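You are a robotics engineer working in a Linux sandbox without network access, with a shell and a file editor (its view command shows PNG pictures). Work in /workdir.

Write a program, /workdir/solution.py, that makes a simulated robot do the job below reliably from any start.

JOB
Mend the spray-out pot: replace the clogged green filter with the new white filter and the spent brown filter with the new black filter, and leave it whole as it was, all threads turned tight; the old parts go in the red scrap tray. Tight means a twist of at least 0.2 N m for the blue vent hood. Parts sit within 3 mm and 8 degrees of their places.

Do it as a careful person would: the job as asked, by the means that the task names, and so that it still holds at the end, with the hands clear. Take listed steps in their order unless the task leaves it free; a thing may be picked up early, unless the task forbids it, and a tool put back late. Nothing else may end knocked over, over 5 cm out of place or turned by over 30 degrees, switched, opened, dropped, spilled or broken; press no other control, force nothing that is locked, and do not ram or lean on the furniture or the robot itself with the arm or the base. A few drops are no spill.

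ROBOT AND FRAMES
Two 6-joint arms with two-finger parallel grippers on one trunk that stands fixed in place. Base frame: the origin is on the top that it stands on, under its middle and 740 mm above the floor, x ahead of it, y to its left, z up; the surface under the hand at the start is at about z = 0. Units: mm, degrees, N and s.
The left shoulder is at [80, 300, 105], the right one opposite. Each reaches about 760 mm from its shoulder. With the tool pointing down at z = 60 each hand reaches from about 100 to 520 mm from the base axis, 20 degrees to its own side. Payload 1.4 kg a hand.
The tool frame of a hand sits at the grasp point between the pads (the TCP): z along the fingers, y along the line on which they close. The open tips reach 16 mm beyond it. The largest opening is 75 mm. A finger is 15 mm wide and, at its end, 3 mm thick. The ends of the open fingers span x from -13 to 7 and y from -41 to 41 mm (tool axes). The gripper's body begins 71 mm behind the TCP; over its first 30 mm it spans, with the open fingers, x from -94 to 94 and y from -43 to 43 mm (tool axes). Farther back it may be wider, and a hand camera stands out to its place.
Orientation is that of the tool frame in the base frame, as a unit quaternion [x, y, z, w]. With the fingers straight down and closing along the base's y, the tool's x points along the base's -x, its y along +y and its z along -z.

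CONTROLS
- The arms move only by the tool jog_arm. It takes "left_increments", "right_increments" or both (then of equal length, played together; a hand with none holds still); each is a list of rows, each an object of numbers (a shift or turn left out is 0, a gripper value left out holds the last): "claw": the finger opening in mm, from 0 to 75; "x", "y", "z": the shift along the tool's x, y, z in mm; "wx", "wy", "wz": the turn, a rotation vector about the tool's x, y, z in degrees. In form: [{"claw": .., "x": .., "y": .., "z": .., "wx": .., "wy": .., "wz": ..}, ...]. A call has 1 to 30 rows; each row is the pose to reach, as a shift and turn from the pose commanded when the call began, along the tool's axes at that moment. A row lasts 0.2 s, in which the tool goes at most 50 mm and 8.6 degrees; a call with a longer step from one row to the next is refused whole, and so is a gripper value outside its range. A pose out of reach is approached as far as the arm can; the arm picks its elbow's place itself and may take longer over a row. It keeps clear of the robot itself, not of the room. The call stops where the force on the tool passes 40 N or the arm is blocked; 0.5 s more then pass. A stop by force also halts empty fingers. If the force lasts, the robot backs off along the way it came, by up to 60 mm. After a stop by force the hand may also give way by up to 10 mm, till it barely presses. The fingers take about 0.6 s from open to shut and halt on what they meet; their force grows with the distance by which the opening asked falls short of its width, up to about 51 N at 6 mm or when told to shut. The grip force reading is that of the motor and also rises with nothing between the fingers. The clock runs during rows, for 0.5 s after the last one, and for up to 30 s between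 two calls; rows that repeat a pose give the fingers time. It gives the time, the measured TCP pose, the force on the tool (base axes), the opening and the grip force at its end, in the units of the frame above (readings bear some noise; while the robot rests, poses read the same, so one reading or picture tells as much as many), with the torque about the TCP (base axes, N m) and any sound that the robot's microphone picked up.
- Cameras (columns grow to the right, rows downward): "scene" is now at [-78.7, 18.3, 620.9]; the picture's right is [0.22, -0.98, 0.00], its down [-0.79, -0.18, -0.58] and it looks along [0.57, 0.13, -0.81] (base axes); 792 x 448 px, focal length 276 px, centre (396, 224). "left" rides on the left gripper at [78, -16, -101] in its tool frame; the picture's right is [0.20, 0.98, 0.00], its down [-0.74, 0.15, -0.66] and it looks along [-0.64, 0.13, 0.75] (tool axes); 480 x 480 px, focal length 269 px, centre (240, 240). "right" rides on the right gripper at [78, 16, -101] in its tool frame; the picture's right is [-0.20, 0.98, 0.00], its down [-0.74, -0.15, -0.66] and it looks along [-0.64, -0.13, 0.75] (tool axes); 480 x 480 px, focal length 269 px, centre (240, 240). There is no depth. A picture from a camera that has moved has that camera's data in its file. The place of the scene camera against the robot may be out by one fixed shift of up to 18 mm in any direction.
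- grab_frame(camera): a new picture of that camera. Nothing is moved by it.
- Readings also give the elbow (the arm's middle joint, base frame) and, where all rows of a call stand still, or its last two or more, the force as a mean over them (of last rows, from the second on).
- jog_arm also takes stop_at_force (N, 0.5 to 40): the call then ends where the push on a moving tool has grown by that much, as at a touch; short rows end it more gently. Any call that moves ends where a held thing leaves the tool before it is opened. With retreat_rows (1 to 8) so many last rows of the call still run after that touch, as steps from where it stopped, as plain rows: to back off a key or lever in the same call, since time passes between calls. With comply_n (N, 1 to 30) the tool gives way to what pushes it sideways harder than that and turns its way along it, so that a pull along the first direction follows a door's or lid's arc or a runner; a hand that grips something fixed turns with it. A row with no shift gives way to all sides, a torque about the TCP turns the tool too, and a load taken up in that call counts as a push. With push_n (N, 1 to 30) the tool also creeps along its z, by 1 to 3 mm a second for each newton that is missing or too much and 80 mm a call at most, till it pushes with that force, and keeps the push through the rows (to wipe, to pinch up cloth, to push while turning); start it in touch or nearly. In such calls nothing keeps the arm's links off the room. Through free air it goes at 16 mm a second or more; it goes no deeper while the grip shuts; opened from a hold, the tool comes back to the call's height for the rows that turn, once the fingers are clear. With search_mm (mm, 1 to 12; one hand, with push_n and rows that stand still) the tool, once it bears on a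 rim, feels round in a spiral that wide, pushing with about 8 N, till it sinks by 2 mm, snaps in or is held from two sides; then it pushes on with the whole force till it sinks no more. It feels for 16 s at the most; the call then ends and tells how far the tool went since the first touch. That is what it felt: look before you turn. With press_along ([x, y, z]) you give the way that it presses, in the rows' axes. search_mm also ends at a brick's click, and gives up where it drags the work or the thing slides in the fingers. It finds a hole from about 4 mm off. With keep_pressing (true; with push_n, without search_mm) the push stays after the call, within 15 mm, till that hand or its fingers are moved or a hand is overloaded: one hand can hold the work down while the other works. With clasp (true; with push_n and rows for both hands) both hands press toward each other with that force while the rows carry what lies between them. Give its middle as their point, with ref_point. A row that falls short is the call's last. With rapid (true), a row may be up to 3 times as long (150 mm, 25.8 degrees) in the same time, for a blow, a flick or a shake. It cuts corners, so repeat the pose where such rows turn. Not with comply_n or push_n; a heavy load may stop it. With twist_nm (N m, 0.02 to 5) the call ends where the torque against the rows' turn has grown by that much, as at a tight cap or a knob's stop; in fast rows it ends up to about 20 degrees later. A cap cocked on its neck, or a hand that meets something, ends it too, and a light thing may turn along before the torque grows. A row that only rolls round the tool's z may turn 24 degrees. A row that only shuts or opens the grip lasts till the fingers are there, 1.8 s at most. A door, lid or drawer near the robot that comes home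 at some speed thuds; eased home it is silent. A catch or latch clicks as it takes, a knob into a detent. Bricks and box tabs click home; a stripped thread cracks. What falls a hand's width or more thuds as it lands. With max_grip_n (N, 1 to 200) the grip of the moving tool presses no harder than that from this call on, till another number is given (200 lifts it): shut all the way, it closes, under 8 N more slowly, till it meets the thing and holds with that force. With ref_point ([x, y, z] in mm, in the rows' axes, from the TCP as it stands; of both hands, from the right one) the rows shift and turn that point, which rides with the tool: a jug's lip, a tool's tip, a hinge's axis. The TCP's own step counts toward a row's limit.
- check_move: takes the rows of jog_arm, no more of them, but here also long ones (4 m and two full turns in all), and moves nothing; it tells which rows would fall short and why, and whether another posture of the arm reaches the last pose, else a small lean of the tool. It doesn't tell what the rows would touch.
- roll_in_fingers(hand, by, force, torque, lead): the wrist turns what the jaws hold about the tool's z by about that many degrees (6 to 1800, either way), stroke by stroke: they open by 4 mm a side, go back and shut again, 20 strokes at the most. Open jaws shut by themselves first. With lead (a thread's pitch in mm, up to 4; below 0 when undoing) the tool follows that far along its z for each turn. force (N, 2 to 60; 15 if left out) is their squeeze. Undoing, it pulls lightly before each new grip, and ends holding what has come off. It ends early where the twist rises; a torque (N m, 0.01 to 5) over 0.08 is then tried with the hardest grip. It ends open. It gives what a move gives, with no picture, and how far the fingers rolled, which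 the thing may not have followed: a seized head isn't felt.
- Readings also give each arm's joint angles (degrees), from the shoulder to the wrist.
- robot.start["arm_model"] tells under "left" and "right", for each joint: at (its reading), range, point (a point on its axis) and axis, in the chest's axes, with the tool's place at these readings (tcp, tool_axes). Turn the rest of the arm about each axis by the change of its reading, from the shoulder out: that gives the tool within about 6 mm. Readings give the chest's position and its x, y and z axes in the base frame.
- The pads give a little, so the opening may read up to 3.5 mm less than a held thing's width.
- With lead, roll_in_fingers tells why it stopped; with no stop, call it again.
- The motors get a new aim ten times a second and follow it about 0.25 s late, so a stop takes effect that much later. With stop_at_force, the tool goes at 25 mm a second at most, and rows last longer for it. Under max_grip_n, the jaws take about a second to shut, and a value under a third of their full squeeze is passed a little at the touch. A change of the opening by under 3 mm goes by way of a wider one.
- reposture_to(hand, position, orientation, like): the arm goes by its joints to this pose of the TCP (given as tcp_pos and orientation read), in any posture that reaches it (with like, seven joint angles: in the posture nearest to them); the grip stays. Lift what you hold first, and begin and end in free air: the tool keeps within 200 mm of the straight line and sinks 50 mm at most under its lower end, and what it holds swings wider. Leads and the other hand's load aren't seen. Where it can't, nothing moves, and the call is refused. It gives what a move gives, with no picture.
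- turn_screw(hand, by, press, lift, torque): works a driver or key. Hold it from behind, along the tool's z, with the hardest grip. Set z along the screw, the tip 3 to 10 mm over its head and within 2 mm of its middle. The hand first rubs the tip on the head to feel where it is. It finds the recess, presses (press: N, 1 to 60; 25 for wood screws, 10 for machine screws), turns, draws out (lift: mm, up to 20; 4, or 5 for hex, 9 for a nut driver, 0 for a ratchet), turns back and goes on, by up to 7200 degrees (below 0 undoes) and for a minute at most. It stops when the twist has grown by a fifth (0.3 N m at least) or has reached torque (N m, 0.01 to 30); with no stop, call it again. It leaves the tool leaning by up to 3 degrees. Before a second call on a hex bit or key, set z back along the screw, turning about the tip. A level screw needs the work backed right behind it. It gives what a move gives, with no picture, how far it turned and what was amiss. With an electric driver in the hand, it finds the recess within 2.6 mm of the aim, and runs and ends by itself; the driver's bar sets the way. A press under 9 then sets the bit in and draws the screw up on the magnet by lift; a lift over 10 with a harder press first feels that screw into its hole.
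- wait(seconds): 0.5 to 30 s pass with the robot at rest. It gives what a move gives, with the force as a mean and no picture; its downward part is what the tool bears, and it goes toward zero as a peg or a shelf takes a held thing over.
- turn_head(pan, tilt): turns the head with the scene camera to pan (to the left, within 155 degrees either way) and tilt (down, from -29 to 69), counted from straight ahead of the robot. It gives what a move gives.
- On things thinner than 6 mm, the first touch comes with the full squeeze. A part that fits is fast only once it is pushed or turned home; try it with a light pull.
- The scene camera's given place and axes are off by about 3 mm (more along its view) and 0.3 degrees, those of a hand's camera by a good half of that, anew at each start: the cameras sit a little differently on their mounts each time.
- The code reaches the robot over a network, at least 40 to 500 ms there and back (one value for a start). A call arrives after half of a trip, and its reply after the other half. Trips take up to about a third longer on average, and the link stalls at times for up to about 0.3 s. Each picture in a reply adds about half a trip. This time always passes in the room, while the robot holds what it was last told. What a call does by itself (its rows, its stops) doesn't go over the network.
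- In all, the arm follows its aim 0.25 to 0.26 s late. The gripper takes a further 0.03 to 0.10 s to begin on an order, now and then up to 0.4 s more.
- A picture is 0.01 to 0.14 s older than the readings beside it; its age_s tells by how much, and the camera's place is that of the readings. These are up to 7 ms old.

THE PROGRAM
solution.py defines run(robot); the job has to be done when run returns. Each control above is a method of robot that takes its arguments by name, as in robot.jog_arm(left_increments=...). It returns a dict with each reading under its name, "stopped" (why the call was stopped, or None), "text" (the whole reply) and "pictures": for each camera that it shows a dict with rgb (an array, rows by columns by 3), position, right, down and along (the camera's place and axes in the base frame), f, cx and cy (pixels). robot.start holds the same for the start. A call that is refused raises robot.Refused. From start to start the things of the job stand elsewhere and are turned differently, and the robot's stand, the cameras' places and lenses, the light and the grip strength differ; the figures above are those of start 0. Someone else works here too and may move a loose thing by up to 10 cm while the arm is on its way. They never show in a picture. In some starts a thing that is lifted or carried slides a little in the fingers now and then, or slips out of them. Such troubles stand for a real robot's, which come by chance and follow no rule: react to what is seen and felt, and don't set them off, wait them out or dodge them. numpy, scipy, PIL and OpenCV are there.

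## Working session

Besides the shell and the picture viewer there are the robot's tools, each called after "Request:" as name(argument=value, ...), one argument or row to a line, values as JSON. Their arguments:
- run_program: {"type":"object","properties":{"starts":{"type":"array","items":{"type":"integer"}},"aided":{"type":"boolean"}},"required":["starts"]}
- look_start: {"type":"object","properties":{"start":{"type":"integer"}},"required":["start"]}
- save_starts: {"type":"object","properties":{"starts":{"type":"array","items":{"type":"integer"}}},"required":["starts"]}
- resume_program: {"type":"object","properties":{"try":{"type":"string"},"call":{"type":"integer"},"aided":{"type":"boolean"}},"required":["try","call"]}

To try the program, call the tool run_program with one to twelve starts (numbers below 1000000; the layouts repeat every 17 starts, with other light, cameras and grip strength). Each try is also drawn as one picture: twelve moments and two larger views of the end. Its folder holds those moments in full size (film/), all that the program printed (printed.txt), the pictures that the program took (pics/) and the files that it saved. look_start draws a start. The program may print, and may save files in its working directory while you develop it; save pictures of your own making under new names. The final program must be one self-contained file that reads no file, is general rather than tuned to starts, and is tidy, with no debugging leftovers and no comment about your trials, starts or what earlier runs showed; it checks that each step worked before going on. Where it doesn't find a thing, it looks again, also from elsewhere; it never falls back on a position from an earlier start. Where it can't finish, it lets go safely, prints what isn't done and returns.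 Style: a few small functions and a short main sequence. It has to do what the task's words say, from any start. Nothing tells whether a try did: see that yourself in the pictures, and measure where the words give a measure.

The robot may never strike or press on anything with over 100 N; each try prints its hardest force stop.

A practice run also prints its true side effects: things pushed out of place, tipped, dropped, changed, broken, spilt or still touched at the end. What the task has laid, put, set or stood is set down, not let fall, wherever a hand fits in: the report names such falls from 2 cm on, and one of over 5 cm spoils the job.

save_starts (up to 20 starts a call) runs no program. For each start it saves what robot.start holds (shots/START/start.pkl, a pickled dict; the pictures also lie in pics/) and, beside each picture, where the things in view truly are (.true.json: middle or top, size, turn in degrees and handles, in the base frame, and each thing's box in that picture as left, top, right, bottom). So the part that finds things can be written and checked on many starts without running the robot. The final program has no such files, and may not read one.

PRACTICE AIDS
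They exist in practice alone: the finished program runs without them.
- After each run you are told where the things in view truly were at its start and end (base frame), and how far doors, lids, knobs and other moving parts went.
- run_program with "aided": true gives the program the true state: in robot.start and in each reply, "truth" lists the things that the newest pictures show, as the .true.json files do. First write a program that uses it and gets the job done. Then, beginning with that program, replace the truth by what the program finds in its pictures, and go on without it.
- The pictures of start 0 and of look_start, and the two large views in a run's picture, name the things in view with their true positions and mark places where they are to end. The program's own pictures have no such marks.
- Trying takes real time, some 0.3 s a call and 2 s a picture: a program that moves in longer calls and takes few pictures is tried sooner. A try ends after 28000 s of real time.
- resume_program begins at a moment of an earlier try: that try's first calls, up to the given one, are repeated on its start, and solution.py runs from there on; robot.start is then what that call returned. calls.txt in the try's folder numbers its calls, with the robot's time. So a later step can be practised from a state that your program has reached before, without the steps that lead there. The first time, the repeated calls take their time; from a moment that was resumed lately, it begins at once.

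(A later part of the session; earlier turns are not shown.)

```bash
cd /workdir; cat src/a_*.py src/b_*.py src/c_*.py
```

```text
"""Mend the spray-out pot: hood off, old filters to the scrap tray, new ones on, hood tight.

The head camera finds things roughly. Every grip and fit is then aimed with the hand's own camera,
by matching the outline of the thing to the picture, because the arms' readings are millimetres
and degrees off. The hands lean outward, as the wrist cannot point straight down at the height of
the hood, and so the hood is turned in strokes of the whole hand about the hood's axis.

Poses are 4 x 4 matrices; units are mm, degrees, N and N m.
"""
from functools import cached_property
from itertools import islice, product
from typing import NamedTuple

import cv2
import numpy as np
from numpy.linalg import inv, norm
from scipy import ndimage
from scipy.optimize import least_squares
from scipy.spatial.distance import cdist
from scipy.spatial.transform import Rotation


class Trouble(Exception):
    """A step did not work."""


class Cramped(Trouble):
    """There is no room for the hand."""


# ---------------------------------------------------------------- geometry

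AHEAD, LEFT, UP = np.eye(3)


def frame(at=(0, 0, 0), turn=(0, 0, 0)):
    """The pose at a point, turned by a rotation vector. Takes arrays of both as well."""
    at, turn = np.broadcast_arrays(at, turn)
    pose = np.zeros(at.shape[:-1] + (4, 4))
    axes = Rotation.from_rotvec(np.radians(turn).reshape(-1, 3)).as_matrix()
    pose[..., :3, :3], pose[..., :3, 3], pose[..., 3, 3] = axes.reshape(at.shape + (3,)), at, 1
    return pose


def spin(angle, axis=UP):
    return frame(turn=np.multiply.outer(angle, axis))


def rise(height):
    return frame(np.multiply.outer(height, UP))


def turn_of(pose):
    return Rotation.from_matrix(pose[..., :3, :3]).as_rotvec(degrees=True)


def apply(pose, points):
    return np.asarray(points, float) @ pose[:3, :3].T + pose[:3, 3]


def upright(at, axis=UP):
    """The pose at a point with z along an axis, reached by the least tilt."""
    return frame(at, angle_between(axis, UP) * unit(np.cross(UP, axis)))


def unspun(pose):
    return upright(pose[:3, 3], pose[:3, 2])


def between(start, end, count=100):
    """Poses on the straight way from one pose to another."""
    share, change = np.linspace(0, 1, count)[:, None], inv(start) @ end
    return start @ frame(share * change[:3, 3], share * turn_of(change))


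def apart(a, b):
    return norm(a[:3, 3] - b[:3, 3])


def unit(v):
    return v / (norm(v, axis=-1, keepdims=True) + 1e-9)


def heading_of(v):
    return np.degrees(np.arctan2(v[..., 1], v[..., 0]))


def angle_between(a, b):
    return np.degrees(np.arccos(np.clip(unit(a) @ unit(b), -1, 1)))


def circle(count):
    angles = np.linspace(0, 2 * np.pi, count, endpoint=False)
    return np.c_[np.cos(angles), np.sin(angles), np.zeros(count)]


def rectangle(x, y, z):
    """Points all round a level rectangle with a corner at x, y, z."""
    corners = np.array([(x, y, z), (-x, y, z), (-x, -y, z), (x, -y, z)])
    return np.linspace(corners, np.roll(corners, 1, axis=0), 14, endpoint=False).reshape(-1, 3)


def grid(xs, ys):
    return np.stack(np.meshgrid(xs, ys, 0.0, indexing='ij'), axis=-1)[:, :, 0]


# ---------------------------------------------------------------- shapes

ANY, DARK, BRIGHT, LIGHT_LINE, DARK_LINE = range(5)  # how an edge looks; DARK: darker inside


class Shape:
    """The edges that a thing shows. They run anticlockwise as seen, with the thing on their left.

    drums (x, radius, bottom, top) are solid and hide edges; rings (x, y, radius, z, look) are level
    circles; sides (x, radius, bottom, top, look) are a drum's contours; lines are (start, end, look).
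    """

    def __init__(self, drums=(), rings=(), sides=(), lines=()):
        self.drums, self.rings, self.sides, self.lines = drums, rings, sides, lines

    def topped(self, other, z):
        """This shape with another one set on it at a height."""
        return Shape([*self.drums, *(np.array(other.drums) + [0, 0, z, z])],
                     [*self.rings, *((x, y, radius, level + z, look) for x, y, radius, level, look in other.rings)],
                     [*self.sides, *((x, radius, low + z, high + z, look) for x, radius, low, high, look in other.sides)])

    def edges(self, eye):
        """Points, directions and looks of the edges that are visible from eye."""
        runs, lines = [], list(self.lines)
        for x, y, radius, z, look in self.rings:
            out = circle(int(np.clip(3 * radius, 10, 72)))
            runs.append(([x, y, z] + radius * out, out[:, [1, 0, 2]] * [-1, 1, 0], [look] * len(out)))
        for (x, radius, bottom, top, look), way in product(self.sides, (1, -1)):
            to_eye = eye[:2] - [x, 0]
            angle = np.arctan2(to_eye[1], to_eye[0]) + way * np.arccos(min(radius / norm(to_eye), 1))
            ends = [(x + radius * np.cos(angle), radius * np.sin(angle), z) for z in (bottom, top)]
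            lines.append((*ends[::way], look))
        for start, end, look in lines:
            span = np.subtract(end, start)
            count = int(np.clip(norm(span) / 3, 2, 16))
            along = (np.arange(count)[:, None] + 0.5) / count
            runs.append((start + along * span, np.tile(unit(span), (count, 1)), [look] * count))
        points, directions, looks = (np.concatenate(column) for column in zip(*runs))
        seen, ray = np.ones(len(points), bool), eye - points
        for x, radius, bottom, top in self.drums:
            enter, leave = np.sort(([bottom + 0.4, top - 0.4] - points[:, 2:]) / ray[:, 2:]).clip(0, 1).T
            off = points[:, :2] - [x, 0]
            nearest = np.clip(-(off * ray[:, :2]).sum(1) / (ray[:, :2] ** 2).sum(1), enter, leave)
            seen &= (leave <= enter) | (norm(off + nearest[:, None] * ray[:, :2], axis=1) > radius - 0.4)
        return points[seen], directions[seen], looks[seen]


def chain(corners, look):
    return [(a, b, look) for a, b in zip(corners, corners[1:])]


# The pot's origin is the foot of its post, on top of the threaded neck; x points away from the fork.
POST_FOOT, POST_HEIGHT, HOOD_SEAT, THREAD_LENGTH = 106, 33, -8, 6
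POT_DRUMS = [(0, 8, 0, 31), (0, 24, -8, 0), (-17, 48, -24, -10.5), (-17, 43, -84, -24), (-17, 47, -96, -83),
             (-17, 66, -106, -96)]
POT_RINGS = [(-17, 0, 47.8, -10.7, ANY), (-17, 0, 47.9, -23.7, DARK), (-17, 0, 66.2, -96.4, ANY),
             (-17, 0, 66, -106, DARK), (-17, 0, 47, -96.3, DARK)]
POT_SIDES = [(-17, 48, -24, -10, ANY)]
HOODED_POT = Shape(POT_DRUMS + [(0, 29, -8, 44)], POT_RINGS, POT_SIDES)
OPEN_POT = Shape(POT_DRUMS, POT_RINGS + [(0, 0, 8, z, DARK_LINE) for z in (7, 15, 23)], POT_SIDES + [(0, 8, 0, 30, ANY)])
BARE_POT = Shape(POT_DRUMS, OPEN_POT.rings + [(0, 0, 24, 0, ANY)], OPEN_POT.sides)

# A filter's and the hood's origin is the middle of its underside.
FILTER_DRUMS = [(0, 22.2, 0.5, 15.2)]
WHITE_FILTER = Shape(FILTER_DRUMS, [(0, 0, 22.3, 15.1, ANY), (0, 0, 8.8, 14.9, DARK), (0, 0, 22.4, 0, ANY)],
                     [(0, 22, 2, 14, ANY)])
DARK_FILTER = Shape(FILTER_DRUMS, [(0, 0, 21.5, 16, DARK), (0, 0, 22.5, 14.2, BRIGHT), (0, 0, 8.8, 14.9, ANY),
                                   (0, 0, 22.4, 1.3, DARK)], [(0, 21.3, 2, 14, ANY)])
HOOD = Shape([(0, 28.6, 0, 45.5)],
             [(0, 0, 28.7, 45.3, ANY), (0, 0, 29.3, 0.5, ANY), (0, 0, 25, 0, BRIGHT)]
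             + [(x, y, 3, 46, DARK) for x, y, _ in 17 * circle(8)],
             [(0, 29, 2, 44, ANY)])

# The leaflet's origin is the middle of its foot; it leans back toward x.
LEAFLET_TOP, LEAFLET_SIDE = np.array([151, 0, 263]), 213 * LEFT
LEAFLET = Shape(lines=chain([LEAFLET_SIDE, -LEAFLET_SIDE, LEAFLET_TOP - LEAFLET_SIDE, LEAFLET_TOP + LEAFLET_SIDE,
                             LEAFLET_SIDE], BRIGHT))

# The contour of one finger in the tool frame, y counted outward from its pad.
FINGER = np.array([[-44.5, 0.7, -34.6], [-6.9, 0, 14.5], [5.6, 0, 15.2], [7.1, 2.1, 14.1], [7.7, 6.6, -13.4],
                   [-4.6, 31.7, -46.1]])


def finger_contours(gap):
    one = FINGER + gap / 2 * LEFT
    return one[::-1], one * [1, -1, 1]


# ---------------------------------------------------------------- seeing

CELL = 2.5
CLOSE, WIDE = 7.5, 40  # how far from its last place a thing is sought
PLAN = grid(np.arange(-60, 640, CELL), np.arange(-600, 600, CELL))  # the table from above
WORKSPACE = (PLAN[..., 0] > 20) & (norm(abs(PLAN) - [60, 300, 0], axis=-1) < 540)


class View:
    """A picture with its camera.

    free marks the pixels that the hand leaves clear and region the table to search;
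    depths tells how much nearer or farther than expected things may seem.
    """
    region, depths = WORKSPACE, (0,)

    def __init__(self, picture, correction=np.eye(4)):
        axes = Rotation.from_matrix(np.array([picture['right'], picture['down'], picture['along']]).T)
        self.pose = correction @ frame(picture['position'], axes.as_rotvec(degrees=True))
        self.focal, self.centre = picture['f'], np.array([picture['cx'], picture['cy']]) - 0.5
        self.rgb = cv2.GaussianBlur(picture['rgb'].astype(np.float32), (0, 0), 0.6)
        self.grey = self.rgb.mean(axis=2)
        self.free = np.pad(np.ones(np.subtract(self.grey.shape, 6), np.uint8), 3)

    def project(self, points):
        local = apply(inv(self.pose), points)
        return local[..., :2] / np.maximum(local[..., 2:], 1) * self.focal + self.centre

    def cover(self, points):
        hull = cv2.convexHull(self.project(points).reshape(-1, 2).round().astype(np.int32))
        cv2.fillConvexPoly(self.free, hull, 0)
        cv2.polylines(self.free, [hull], True, 0, 3)

    @staticmethod
    def sample(image, pixels):
        count = pixels.size // 2
        rows = np.resize(pixels.astype(np.float32), (count // 1024 + 1, 1024, 2))
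        values = cv2.remap(image, rows, None, cv2.INTER_LINEAR).reshape(-1, *image.shape[2:])
        return values[:count].reshape(pixels.shape[:-1] + image.shape[2:])

    def at(self, image, points):
        return self.sample(image, self.project(points))

    @cached_property
    def tones(self):
        """Lightness, redness and blueness as logarithms, against the table's colour."""
        red, green, blue = np.moveaxis(np.log(self.rgb + 4), -1, 0)
        tones = np.dstack([np.log(self.grey + 4), red - green, blue - green])
        table = self.at(tones, PLAN[WORKSPACE & (self.at(self.free, PLAN) > 0) & (PLAN[..., 0] < 450)])
        greyish = table[(table[:, 1] < 0.45) & (table[:, 0] > 3.7)]
        return tones - np.median(greyish if len(greyish) else tones.reshape(-1, 3), axis=0)

    def trace(self, shape, pose):
        """The shape's edges: points, their pixels, outward normals in the picture, looks."""
        points, directions, looks = shape.edges(apply(inv(pose), self.pose[:3, 3]))
        pixels = self.project(apply(pose, points))
        along = unit(self.project(apply(pose, points + directions)) - pixels)
        return points, pixels, along[:, ::-1] * [-1, 1], looks

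    def contrast(self, pixels, normals, looks, reach):
        """Offsets along the normals, and how well the picture shows each edge at them."""
        offsets = np.arange(-reach - 2, reach + 2.1, 0.5)
        grey = self.sample(self.grey, pixels[..., None, :] + offsets[:, None] * normals[:, None])
        step = grey[..., 6:-2] - grey[..., 2:-6]
        inner, outer = grey[..., 4:-4] - grey[..., :-8], grey[..., 4:-4] - grey[..., 8:]
        found = np.choose(looks[:, None], [abs(step), step, -step, np.minimum(inner, outer),
                                           -np.maximum(inner, outer)])
        return offsets[4:-4], found / (grey.mean(axis=-1, keepdims=True) + 10)

    def nearest_edges(self, pixels, normals, looks, reach):
        """How far along its normal each edge lies, and a weight for it."""
        offsets, found = self.contrast(pixels, normals, looks, reach + 0.5)
        peaks = np.where(found[:, 1:-1] >= np.maximum(found[:, :-2], found[:, 2:]), found[:, 1:-1], 0).clip(0)
        best = np.argmax(np.sqrt(peaks) * np.exp(-0.5 * (offsets[1:-1] / reach) ** 2), axis=1)
        rows = np.arange(len(best))
        a, b, c = (found[rows, best + k] for k in range(3))
        fraction = np.clip((c - a) / np.maximum(2 * b - a - c, 1e-6), -1, 1)
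        return offsets[best + 1] + fraction / 4, np.clip((peaks[rows, best] - 0.03) / 0.15, 0, 1)


def fit(view, shape, start, spread, reaches=(5, 4, 3, 2, 1.5, 1.5)):
    """Draw a pose onto the picture's edges. spread: how far its shift and turn may plausibly be off.

    Returns the share of the outline that matches, and the pose.
    """
    change, stiffness = np.zeros(6), np.array(spread, float) ** -2
    for reach in reaches:
        trials = change + 0.1 * np.eye(7, 6, -1)
        pose, *nearby = start @ frame(trials[:, :3], trials[:, 3:])
        traced = view.trace(shape, pose)
        shown = view.sample(view.free, traced[1]) > 0
        if shown.mean() < 0.15:
            return 0.0, start
        points, pixels, normals, looks = (column[shown] for column in traced)
        offsets, weights = view.nearest_edges(pixels, normals, looks, reach)
        slopes = 10 * ((view.project([apply(near, points) for near in nearby]) - pixels) * normals).sum(axis=2).T
        step = np.zeros(6)
        for _ in range(4):
            trust = 0.5 * weights / (1 + (4 * (offsets - slopes @ step) / reach) ** 2)
            step = np.linalg.solve(slopes.T @ (trust[:, None] * slopes) + np.diag(stiffness),
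                                   slopes.T @ (trust * offsets) - stiffness * change)
        change += step
    match = weights @ np.exp(-((offsets - slopes @ step) / 0.7) ** 2) / max(shown.sum(), 0.3 * len(shown))
    return float(match), start @ frame(change[:3], change[3:])


def best_of(scored):
    return max(scored, key=lambda entry: entry[0], default=(0.0, None))


def search(view, shape, guesses, radius, spread):
    """Slide each guessed pose about within a radius, fit the likeliest, return the best match and pose."""
    steps = CELL * np.arange(-(radius // CELL), radius // CELL + 1)
    shifts = grid(steps, steps).reshape(-1, 3)
    starts = []
    for guess, depth in product(guesses, view.depths if radius > CLOSE else (0,)):
        guess = frame(depth * unit(guess[:3, 3] - view.pose[:3, 3])) @ guess
        points, _, normals, looks = (column[::2] for column in view.trace(shape, guess))
        pixels = view.project(apply(guess, points) + shifts[:, None])
        shown = view.sample(view.free, pixels) > 0
        strength = np.clip(view.contrast(pixels, normals, looks, 1.5)[1].max(axis=-1) / 0.3, 0, 1)
        scores = (strength * shown).sum(axis=1) / np.maximum(shown.sum(axis=1), 0.5 * len(points))
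        for _ in range(2):
            best = scores.argmax()
            starts.append((scores[best], frame(shifts[best]) @ guess))
            scores[norm(shifts - shifts[best], axis=1) < 6] = 0
    starts.sort(key=lambda entry: -entry[0])
    match, pose = best_of(fit(view, shape, pose, spread) for _, pose in starts[:6])
    return best_of([(match, pose), fit(view, shape, pose, spread, (12, 9, 6, 4, 3, 2, 1.5, 1.5))])


def patches(view, image, z, inside, outside, least, count, headings=(0,), size=40, region=None):
    """Poses at height z where the image is higher inside than outside (tests on x and y), best first."""
    shown = view.at(view.free, PLAN + z * UP).astype(np.float32)
    plan = view.at(image.astype(np.float32), PLAN + z * UP) * shown
    steps = np.arange(-size, size + 1, CELL)

    def mean_over(test, heading):
        kernel = test(*apply(spin(-heading), grid(steps, steps)).T[:2]).T.astype(np.float32)
        return cv2.filter2D(plan, -1, kernel) / np.maximum(cv2.filter2D(shown, -1, kernel), kernel.sum() / 2)

    scores = np.array([mean_over(inside, heading) - mean_over(outside, heading) for heading in headings])
    steep = unit(view.pose[:3, 3] - PLAN - z * UP)[..., 2] > 0.5
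    best = scores.max(axis=0) * steep * (region or view.region)
    peaks = np.argwhere((best == ndimage.maximum_filter(best, 13)) & (best > least))
    return [frame(PLAN[i, j] + z * UP, headings[scores[:, i, j].argmax()] * UP)
            for i, j in sorted(peaks, key=lambda cell: -best[tuple(cell)])[:count]]


def band(inner, outer):
    return lambda x, y: (np.hypot(x, y) >= inner) & (np.hypot(x, y) <= outer)
```

```bash
cd /workdir; cat src/d_*.py src/e_*.py
```

```text
# ---------------------------------------------------------------- things

def balls(centres, radius):
    """Rows of x, y, z and radius: the room that something takes up."""
    centres = np.reshape(centres, (-1, 3))
    return np.c_[centres, np.broadcast_to(radius, len(centres))]


class Thing:
    """Something on the table; pose is where it was last seen."""
    pose = None

    def room(self, pose):
        return balls(apply(pose, self.bulk[:, :3]), self.bulk[:, 3])

    def has_colour(self, view, pose):
        return True

    def surest(self, view, matches):
        return best_of((match, pose) for match, pose in matches if match >= self.sure and self.has_colour(view, pose))

    def see(self, view, radius):
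        """Look for it within a radius of its last place; unless that is a close one, then anywhere in the view."""
        match, pose = (0, None) if self.pose is None else self.near(view, self.pose, radius)
        if radius > CLOSE and not self.surest(view, [(match, pose)])[0]:
            match, pose = self.surest(view, self.anywhere(view))
        if match >= self.likely:
            self.pose = pose
        return match >= self.likely


class Leaflet(Thing):
    name, likely, sure = 'leaflet', 0.5, 0.6
    bulk = np.r_[balls(grid(np.linspace(0, 1, 11), np.linspace(-1, 1, 15)) @ [LEAFLET_TOP, LEAFLET_SIDE, UP], 22),
                 balls((10270, 0, 0), 10000)]  # and the wall behind it

    def near(self, view, pose, radius):
        return fit(view, LEAFLET, pose, (10, radius, 8, 0.3, 0.5, 3), (12, 8, 6, 4, 3, 2))

    def anywhere(self, view):
        feet = patches(view, view.tones[..., 0].clip(-0.2, 0.5), 0, lambda x, y: (abs(x - 7) < 6) & (abs(y) < 213),
                       lambda x, y: (abs(x + 7) < 6) & (abs(y) < 213), 0.05, 5, range(-66, 67, 3), 220, True)
        return [self.near(view, foot @ frame(slide * LEFT), 30) for foot in feet for slide in (-50, -25, 0, 25, 50)]

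    def table_in_front(self):
        x, y, _ = np.moveaxis(apply(inv(self.pose), PLAN), -1, 0)
        return WORKSPACE & ((x < -15) | (abs(y) > 230 + x))


class Filter(Thing):
    radius, height, grip_height, squeeze, opening = 22.5, 16, 7, 15, 64
    likely, sure, spread = 0.3, 0.43, (5, 5, 5, 8, 8, 1)
    variants = np.r_[[np.eye(4)], rise(8) @ frame(turn=18 * circle(6)) @ rise(-8)]
    bulk = balls(15 * circle(8) + 8 * UP, 9)

    def __init__(self, colour):
        self.colour, self.name = colour, colour + ' filter'
        self.shape = WHITE_FILTER if colour == 'white' else DARK_FILTER

    def tones_at(self, view, pose, radius=15.5):
        return np.median(view.at(view.tones, apply(pose, radius * circle(24) + 15.5 * UP)), axis=0)

    def has_colour(self, view, pose):
        """All filters have the same light rim, which tells black from white in shadow."""
        light, red, blue = self.tones_at(view, pose)
        below_rim = self.tones_at(view, pose, 22)[0] - light
        dark, plain = below_rim > 0.2, max(abs(red), abs(blue)) < 0.3
        stained = dark and blue < -0.3
        from_above = angle_between(view.pose[:3, 3] - apply(pose, 16 * UP), pose[:3, 2]) < 70
        return from_above and {'white': plain and not dark and light > -1,
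                               'black': plain and dark and light - below_rim < -0.7,
                               'green': stained and red <= 0.2, 'brown': stained and red > 0.2}[self.colour]

    def near(self, view, pose, radius):
        return search(view, self.shape, pose @ self.variants, radius, self.spread)

    def anywhere(self, view):
        light, _, blue = np.moveaxis(view.tones, -1, 0)
        if self.colour == 'white':
            tops = patches(view, light, 19, band(11, 19), lambda x, y: band(0, 7)(x, y) | band(26, 28)(x, y), 0.1, 10)
        else:
            lack = light if self.colour == 'black' else blue
            tops = patches(view, -lack.clip(-1.2, 0), 19, band(11, 19), band(27, 36), 0.1, 20)
        return [self.near(view, top @ rise(-self.height), 8) for top in tops]


class Hood(Thing):
    name, shape = 'hood', HOOD
    radius, height, grip_height, squeeze, opening = 29, 46, 28, 45, 75
    likely, sure, spread = 0.4, 0.46, (5, 5, 5, 4, 4, 10)
    variants = spin(np.arange(-18, 19, 9))
    bulk = balls([17 * circle(8) + z * UP for z in (12, 34)], 13)
    flip = rise(height) @ spin(180, LEFT)
    fallen = frame(turn=np.r_[70 * circle(18), 90 * circle(18), 110 * circle(18), [180 * LEFT]]) @ rise(-height / 2)

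    def near(self, view, pose, radius):
        """Lying on its side, it looks much the same either way round."""
        match, found = search(view, HOOD, pose @ self.variants, radius, self.spread)
        if radius > CLOSE and abs(found[2, 2]) < 0.7:
            flipped = search(view, HOOD, found @ self.flip @ self.variants, CLOSE, self.spread)
            return flipped if flipped[0] > match + 0.03 else (match, found)
        return match, found

    def anywhere(self, view):
        blue = (view.tones[..., 2] - view.tones[..., 1]).clip(0, 1)

        def blobs(z):
            return patches(view, blue, z, band(0, 28), band(33, 40), 0.15, 3)

        guesses = [top @ rise(-self.height) for z in (0, POST_FOOT + HOOD_SEAT) for top in blobs(z + self.height)]
        guesses += [search(view, HOOD, middle @ self.fallen, 12, self.spread)[1] for middle in blobs(self.radius)]
        return [self.near(view, guess, 12) for guess in guesses]


class Pot(Thing):
    """parts lists what sits on it, from the bottom up."""
    name, likely, sure, spread = 'pot', 0.3, 0.38, (6, 6, 6, 3, 3, 10)
    bulk = np.r_[balls(36 * circle(12) + [-17, 0, -21], 13), balls(56 * circle(12) + [-17, 0, -100], 11),
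                 balls([(-17, 0, -55)], 48), balls([(0, 0, 8), (0, 0, 24), (-44, 0, -3), (-50, 0, 1)], 9),
                 balls(np.linspace((-60, 0, 5), (-105, 0, 12), 6), 11), balls([(-112, 0, 24), (-120, 0, 32)], 20)]

    def __init__(self, filters, hood):
        self.parts, self.hood = [*filters, hood], hood

    @property
    def shape(self):
        shape = OPEN_POT if self.parts else BARE_POT
        for level, part in enumerate(self.parts):
            shape = shape.topped(part.shape, level * part.height)
        return shape

    def seat(self, part):
        """Where a part comes to lie when it is put on."""
        below = self.parts.index(part) if part in self.parts else len(self.parts)
        return self.pose @ rise(HOOD_SEAT + THREAD_LENGTH if part is self.hood else part.height * below)

    def holds(self, part):
        return part in self.parts

    def see(self, view, radius):
        found = self.see_by_hood(view, radius) if self.holds(self.hood) else super().see(view, radius)
        for part in self.parts:
            if found and part is not self.hood:
                part.pose = self.seat(part)
        return found

    def see_by_hood(self, view, radius):
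        """The hood tells the pot's place and the body its heading, which is kept if the body is out of sight."""
        if not self.hood.see(view, radius):
            return False
        centred = unspun(self.hood.pose) @ rise(-HOOD_SEAT - THREAD_LENGTH / 2)
        match, pose = best_of(fit(view, HOODED_POT, start, (0.3, 0.3, 3, 1, 1, 10))
                              for start in centred @ spin(np.arange(0, 360, 20)))
        if match >= self.sure:
            self.pose = pose
        elif self.pose is not None:
            self.pose = centred @ spin(heading_of(self.pose[:, 0]))
        return self.pose is not None

    def has_caught(self, part, view):
        """Whether a close view shows that a filter has fallen onto the post."""
        level = part.height * len(self.parts)
        match, pose = search(view, self.shape.topped(part.shape, level), [self.pose], WIDE, self.spread)
        own_match, own_pose = fit(view, part.shape, pose @ rise(level), (1, 1, 1, 2, 2, 1))
        return match >= self.sure and own_match >= part.likely and part.has_colour(view, own_pose)

    def near(self, view, pose, radius):
        return search(view, self.shape, pose @ spin((-15, 0, 15) if radius > CLOSE else (0,)), radius, self.spread)

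    def anywhere(self, view):
        lids = patches(view, -view.tones[..., 0].clip(-0.8, 0), 80, band(0, 45), band(70, 80), 0.3, 4, size=80)
        rough = [search(view, self.shape, lid @ spin(turn + np.array([-20, 0, 20])) @ frame((17, 0, 26)), 25, self.spread)
                 for lid in lids for turn in range(0, 360, 60)]
        return [self.near(view, pose, 15) for _, pose in sorted(rough, key=lambda entry: -entry[0])[:2] if pose is not None]


class Board(Thing):
    """The new filters come on it. Its edge is in the way of a finger or a sliding part."""
    name = 'board'

    def covers(self, points):
        """From 0 if all the points are well clear of it to 1 if one lies over it."""
        if self.pose is None:
            return 0
        outside = (abs(apply(inv(self.pose), points)) - [85, 65, 30]).max(axis=-1)
        return np.clip(1 - outside.min() / 15, 0, 1)

    def see(self, view, radius):
        def within(margin):
            return lambda x, y: (abs(x) < 85 + margin) & (abs(y) < 65 + margin)

        found = patches(view, -view.tones[..., 2].clip(-0.3, 0), 9, within(0),
                        lambda x, y: within(15)(x, y) & ~within(0)(x, y), 0.14, 1, range(0, 180, 4), 130)
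        self.pose = found[0] if found else self.pose
        return bool(found)


class Tray(Thing):
    name, half = 'scrap tray', frame((36, 0, 4))  # the half that is filled next
    bulk = balls(rectangle(82, 67, 14), 8)

    def seat(self, part):
        return self.pose @ self.half

    def holds(self, part):
        return (abs(apply(inv(self.pose), part.pose[:3, 3])) < [70, 55, 25]).all()

    def keep_clear_of(self, part):
        self.half = frame((-np.copysign(36, (inv(self.pose) @ part.pose)[0, 3]), 0, 4))

    def see(self, view, radius):
        """Lay its outline over the red in the picture."""
        red = (view.tones[..., 1] > 0.45) * (view.free > 0) * np.float32(1)
        votes, steps = view.at(2 * red - view.free, PLAN + 18 * UP), np.arange(-110, 111, CELL)
        turns, scores = np.arange(-88, 89, 4), []
        before = frame() if self.pose is None else self.pose
        for turn in turns:
            outline = (abs(apply(spin(-turn - heading_of(before[:, 0])), grid(steps, steps))) < [84, 69, 1]).all(axis=-1)
            scores.append(cv2.filter2D(votes, -1, np.float32(outline / outline.sum())) * WORKSPACE)
            if self.pose is not None:
                scores[-1] += 0.08 * np.cos(np.radians(turn)) ** 2 - norm(PLAN - before[:3, 3], axis=-1).clip(0, 100) / 2000
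        best, i, j = np.unravel_index(np.argmax(scores), np.shape(scores))
        if scores[best][i, j] >= 0.35:
            self.pose = frame(PLAN[i, j], (turns[best] + heading_of(before[:, 0])) * UP)
        return scores[best][i, j] >= 0.35


class Spot(Thing):
    """A bare patch of table."""
    name = 'free spot'

    def __init__(self, pose):
        self.pose = pose

    def seat(self, part):
        return self.pose

    def holds(self, part):
        return part.pose[2, 3] < 30

    def see(self, view, radius):
        return True


def bare_patches(view):
    """Points between the arms where a view shows bare table or board, each with the bare radius round it."""
    light, red, blue = np.moveaxis(view.tones, -1, 0)
    even = np.maximum(*(ndimage.gaussian_gradient_magnitude(tone, 1) for tone in (light, blue))) < 0.04
    bare = even & (light > -0.8) & (np.hypot(red, blue) < 0.45)
    clear = CELL * ndimage.distance_transform_edt(view.at(bare * view.free, PLAN) * view.region * (abs(PLAN[..., 1]) < 340))
    return [(point, radius) for point, radius in zip(PLAN[::8, ::8].reshape(-1, 3), clear[::8, ::8].flat) if radius > 25]


# ---------------------------------------------------------------- arms

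# For each joint: the step from the joint before it, its axis, and the range that is used.
JOINTS = [((0, 0, 0), UP, -140, 140), ((20, 0, 0), LEFT, -50, 118), ((0, 0, 264.1), LEFT, 30, 175),
          ((-59.9, 0, 245), LEFT, -88, 88), ((0, 0, 73.7), AHEAD, -88, 88), ((0, 0, 0), UP, -118, 118)]
WRIST_TO_TOOL = np.array([44, 0, 166.6])
GRIP_POINT = np.array([1.5, 0, 13])  # between the very tips, as the filters are flat
CAMERA = np.array([78, 16, -98])


class Linkage:
    """The geometry of one arm."""

    def __init__(self, side):
        self.side, self.sign = side, 1 if side == 'right' else -1
        self.base, self.outward = np.array([60, -300 * self.sign, 105]), -self.sign * LEFT

    def joints(self, tools):
        """The joint angles for an array of tool poses."""
        wrist = tools[:, :3, 3] - tools[:, :3, :3] @ WRIST_TO_TOOL - self.base
        swing = heading_of(wrist)
        pitch, yaw, roll = Rotation.from_matrix((spin(-swing) @ tools)[:, :3, :3]).as_euler('YXZ').T
        out, up = norm(wrist[:, :2], axis=1) - 20 - 73.7 * np.sin(pitch), wrist[:, 2] - 73.7 * np.cos(pitch)
        bend = np.arccos(np.clip((out ** 2 + up ** 2 - 264.1 ** 2 - 252.2 ** 2) / (2 * 264.1 * 252.2), -1, 1))
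        shoulder = np.arctan2(out, up) - np.arctan2(252.2 * np.sin(bend), 264.1 + 252.2 * np.cos(bend))
        elbow = bend + np.arctan2(59.9, 245)
        return np.c_[swing, np.degrees([shoulder, elbow, pitch % (2 * np.pi) - shoulder - elbow, yaw, roll]).T]

    def links(self, joints):
        """The poses of the links, and last of the tool, for an array of joint angles."""
        poses = [frame(self.base)]
        for (step, axis, _, _), angles in zip(JOINTS, joints.T):
            poses.append(poses[-1] @ frame(step, np.outer(angles, axis)))
        return poses[1:] + [poses[-1] @ frame(WRIST_TO_TOOL)]

    def bent(self, tools, angles):
        """An array of tool poses after each joint has turned by an angle."""
        return self.links(self.joints(tools) + angles)[-1]

    def room(self, joints, gap=75, extra=np.empty((0, 4))):
        """Balls round the arm, for an array of joint angles; extra ones may be given in the tool frame."""
        _, upper, fore, wrist, _, _, tool = self.links(joints)
        finger = np.array([(4, 2, 12, 3), (-4, 2, 12, 3), (-4, 5, -8, 10), (-20, 12, -42, 22)]) + [0, gap / 2, 0, 0]
        body = np.array([(35, 0, -100, 28), (-43, 0, -100, 52), (-44, 0, -165, 42), (-76, 25, -89, 30), (-76, -25, -89, 30)])
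        line_of_sight = balls(np.outer([0.4, 0.6, 1.07], CAMERA * [1, self.sign, 1]), [10, 10, 30])
        pieces = [(upper, balls(np.linspace(0, 264, 6)[:, None] * UP, 42)),
                  (fore, balls(np.linspace((-60, 0, 60), (-60, 0, 245), 4), 38)), (wrist, balls((-66, 0, 74), 45)),
                  (tool, np.r_[body, line_of_sight, finger, finger * [1, -1, 1, 1], extra])]
        return np.hstack([np.dstack([local[:, :3] @ link[:, :3, :3].swapaxes(1, 2) + link[:, None, :3, 3],
                                     np.tile(local[:, 3], (len(joints), 1))]) for link, local in pieces])

    def bulk(self, tool, margin):
        return self.room(self.joints(tool[None]))[0] + [0, 0, 0, margin]

    def raised(self, swing=0, reach=210, height=210, lean=25):
        """A tool pose high over the table; the default is the arm's rest."""
        return frame(self.base * [1, 1, 0]) @ spin(swing) @ frame((reach, 0, height), (180 - lean) * LEFT)


class Arm(Linkage):
    """told is the tool's pose as read, pose the same corrected by slack, the error of each joint's reading."""

    def __init__(self, robot, side):
        super().__init__(side)
        self.robot, self.slack, self.sightings = robot, np.zeros(6), []
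        self.part, self.held = None, None  # what it holds, and the pose of that in the tool frame
        self.parked, self.bearing, self.ceiling = False, False, 0
        self.read(robot.start)
        fingers = Shape(lines=[line for contour in finger_contours(self.gap) for line in chain(contour, DARK)])
        _, seen = fit(View(robot.start['pictures'][side]), fingers, self.pose, (2, 2, 2, 0.01, 0.01, 0.01),
                      (8, 6, 4, 3, 2, 1.5))
        self.camera_shift = inv(seen) @ self.pose

    def read(self, reply):
        turn = Rotation.from_quat(reply[self.side + '_orientation']).as_rotvec(degrees=True)
        self.told, self.gap = frame(reply[self.side + '_tcp_pos'], turn), reply[self.side + '_finger_gap']
        self.pose, self.reply = self.bent(self.told[None], self.slack)[0], reply

    def calibrate(self, pot):
        """Learn the slack from a look at the pot, which truly stands upright on the table."""
        self.sightings.append((self.told, inv(self.pose) @ pot.pose))
        tools, seen = map(np.array, zip(*self.sightings))

        def errors(slack):
            poses = self.bent(tools, slack) @ seen
            return np.r_[40 * poses[:, :2, 2].ravel(), (poses[:, 2, 3] - POST_FOOT) / 4, slack / 3]

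        self.slack, before = least_squares(errors, self.slack).x, self.pose
        self.read(self.reply)
        for thing in (pot, *pot.parts):
            thing.pose = self.pose @ inv(before) @ thing.pose

    def take(self, part, pose):
        """Note that a part is in the fingers, and where."""
        held = inv(self.pose) @ pose
        self.part, self.held = part, held @ spin(heading_of(-held[0]))

    def view(self):
        """A picture from the hand. It also tells how a held part now sits in the fingers."""
        picture = self.robot.grab_frame(camera=self.side)['pictures'][self.side]
        view, part = View(picture, self.pose @ self.camera_shift @ inv(self.told)), self.part
        view.depths = (-20, 0, 20)
        if part:
            match, pose = part.near(view, self.pose @ self.held, CLOSE)
            if match >= part.likely:
                self.take(part, pose)
            view.cover(apply(self.pose @ self.held, [(part.radius + 1) * circle(24) + z * UP for z in (0, part.height)]))
        for contour in finger_contours(self.gap):
            view.cover(apply(self.pose, contour))
        view.cover(apply(self.pose, grid([-60, 20], [-70, 70]) - 55 * UP))
        return view

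    def steps_to(self, poses):
        """Steps are taken from the measured pose, which cancels the arm's sag."""
        return inv(self.told) @ self.bent(poses, -self.slack)

    def rows(self, steps, claw=None):
        fingers = {} if claw is None else {'claw': claw}
        return {self.side + '_increments': [dict(zip(('x', 'y', 'z', 'wx', 'wy', 'wz'), row), **fingers)
                                            for row in np.c_[steps[:, :3, 3], turn_of(steps)].tolist()]}

    def can_follow(self, poses):
        return 'every row is in reach' in self.robot.check_move(**self.rows(self.steps_to(poses)))['text']

    def send(self, poses, claw=None, **options):
        """One row for each pose. Returns why they stopped, if so."""
        steps, relaxing = self.steps_to(poses), self.bearing and 'push_n' not in options
        goal = self.told @ steps[-1]
        self.read(self.robot.jog_arm(**self.rows(steps, claw), **options))
        stopped = self.reply['stopped']
        self.parked, self.bearing = False, 'push_n' in options and not stopped
        if not (stopped or relaxing):
            stopped = self.give_in(goal)
        if self.part and self.gap < 2 * self.part.radius - 8:
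            part, self.part = self.part, None
            part.pose = None
            raise Trouble(f'the {part.name} slipped out of the fingers')
        return stopped

    def give_in(self, goal):
        """If the hand has met something short of its goal, take the aim back, or the arm would keep straining."""
        if self.bearing:
            goal[2, 3] = self.told[2, 3]
        resting = self.told[2, 3] > goal[2, 3] + 3 and self.reply[self.side + '_wrist_force'][2] > 9
        if resting or apart(goal, self.told) > 15:
            self.read(self.robot.jog_arm(**self.rows(between(frame(), inv(goal) @ self.told, 12))))
            return 'fell short'

    def follow(self, path, pace=30, turn_pace=6, **options):
        """Go along a dense path of poses, so many mm and degrees a row. Returns why it stopped, if so."""
        moves = inv(path[:-1]) @ path[1:]
        effort = np.cumsum(np.maximum(norm(moves[:, :3, 3], axis=1) / pace, norm(turn_of(moves), axis=1) / turn_pace))
        marks = np.linspace(0, effort[-1], int(effort[-1]) + 2)[1:]
        rows = path[1:][np.searchsorted(effort, marks)]
        for batch in np.array_split(rows, len(rows) // 30 + 1):
            stopped = self.send(batch, **options)
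            if stopped:
                return stopped

    def move(self, goal, pace=12):
        return self.follow(between(self.pose, goal), pace)

    def set_fingers(self, gap, **options):
        """Open or shut them. A push is taken back meanwhile, or the soft arm would drop."""
        self.send(np.array([rise(4 * self.bearing) @ self.pose] * 2), gap, **options)

    def pressing(self, force):
        return {'push_n': force, 'press_along': (-self.told[2, :3]).tolist()}

    def press(self, force, depth=0):
        """Sink softly, through about so much free air, till the hand bears down with a force."""
        for _ in range(4):
            height = self.pose[2, 3]
            self.send(np.array([self.pose] * min(int(depth / 2.2) + 5, 30)), **self.pressing(force))
            sunk = height - self.pose[2, 3]
            depth -= sunk
            if min(sunk, depth) < 2.5:
                return

    def back_off(self):
        """Rise to the height from which the hand came down."""
        if self.pose[2, 3] < self.ceiling - 5:
            self.move(rise(self.ceiling - self.pose[2, 3]) @ self.pose, 8)
```

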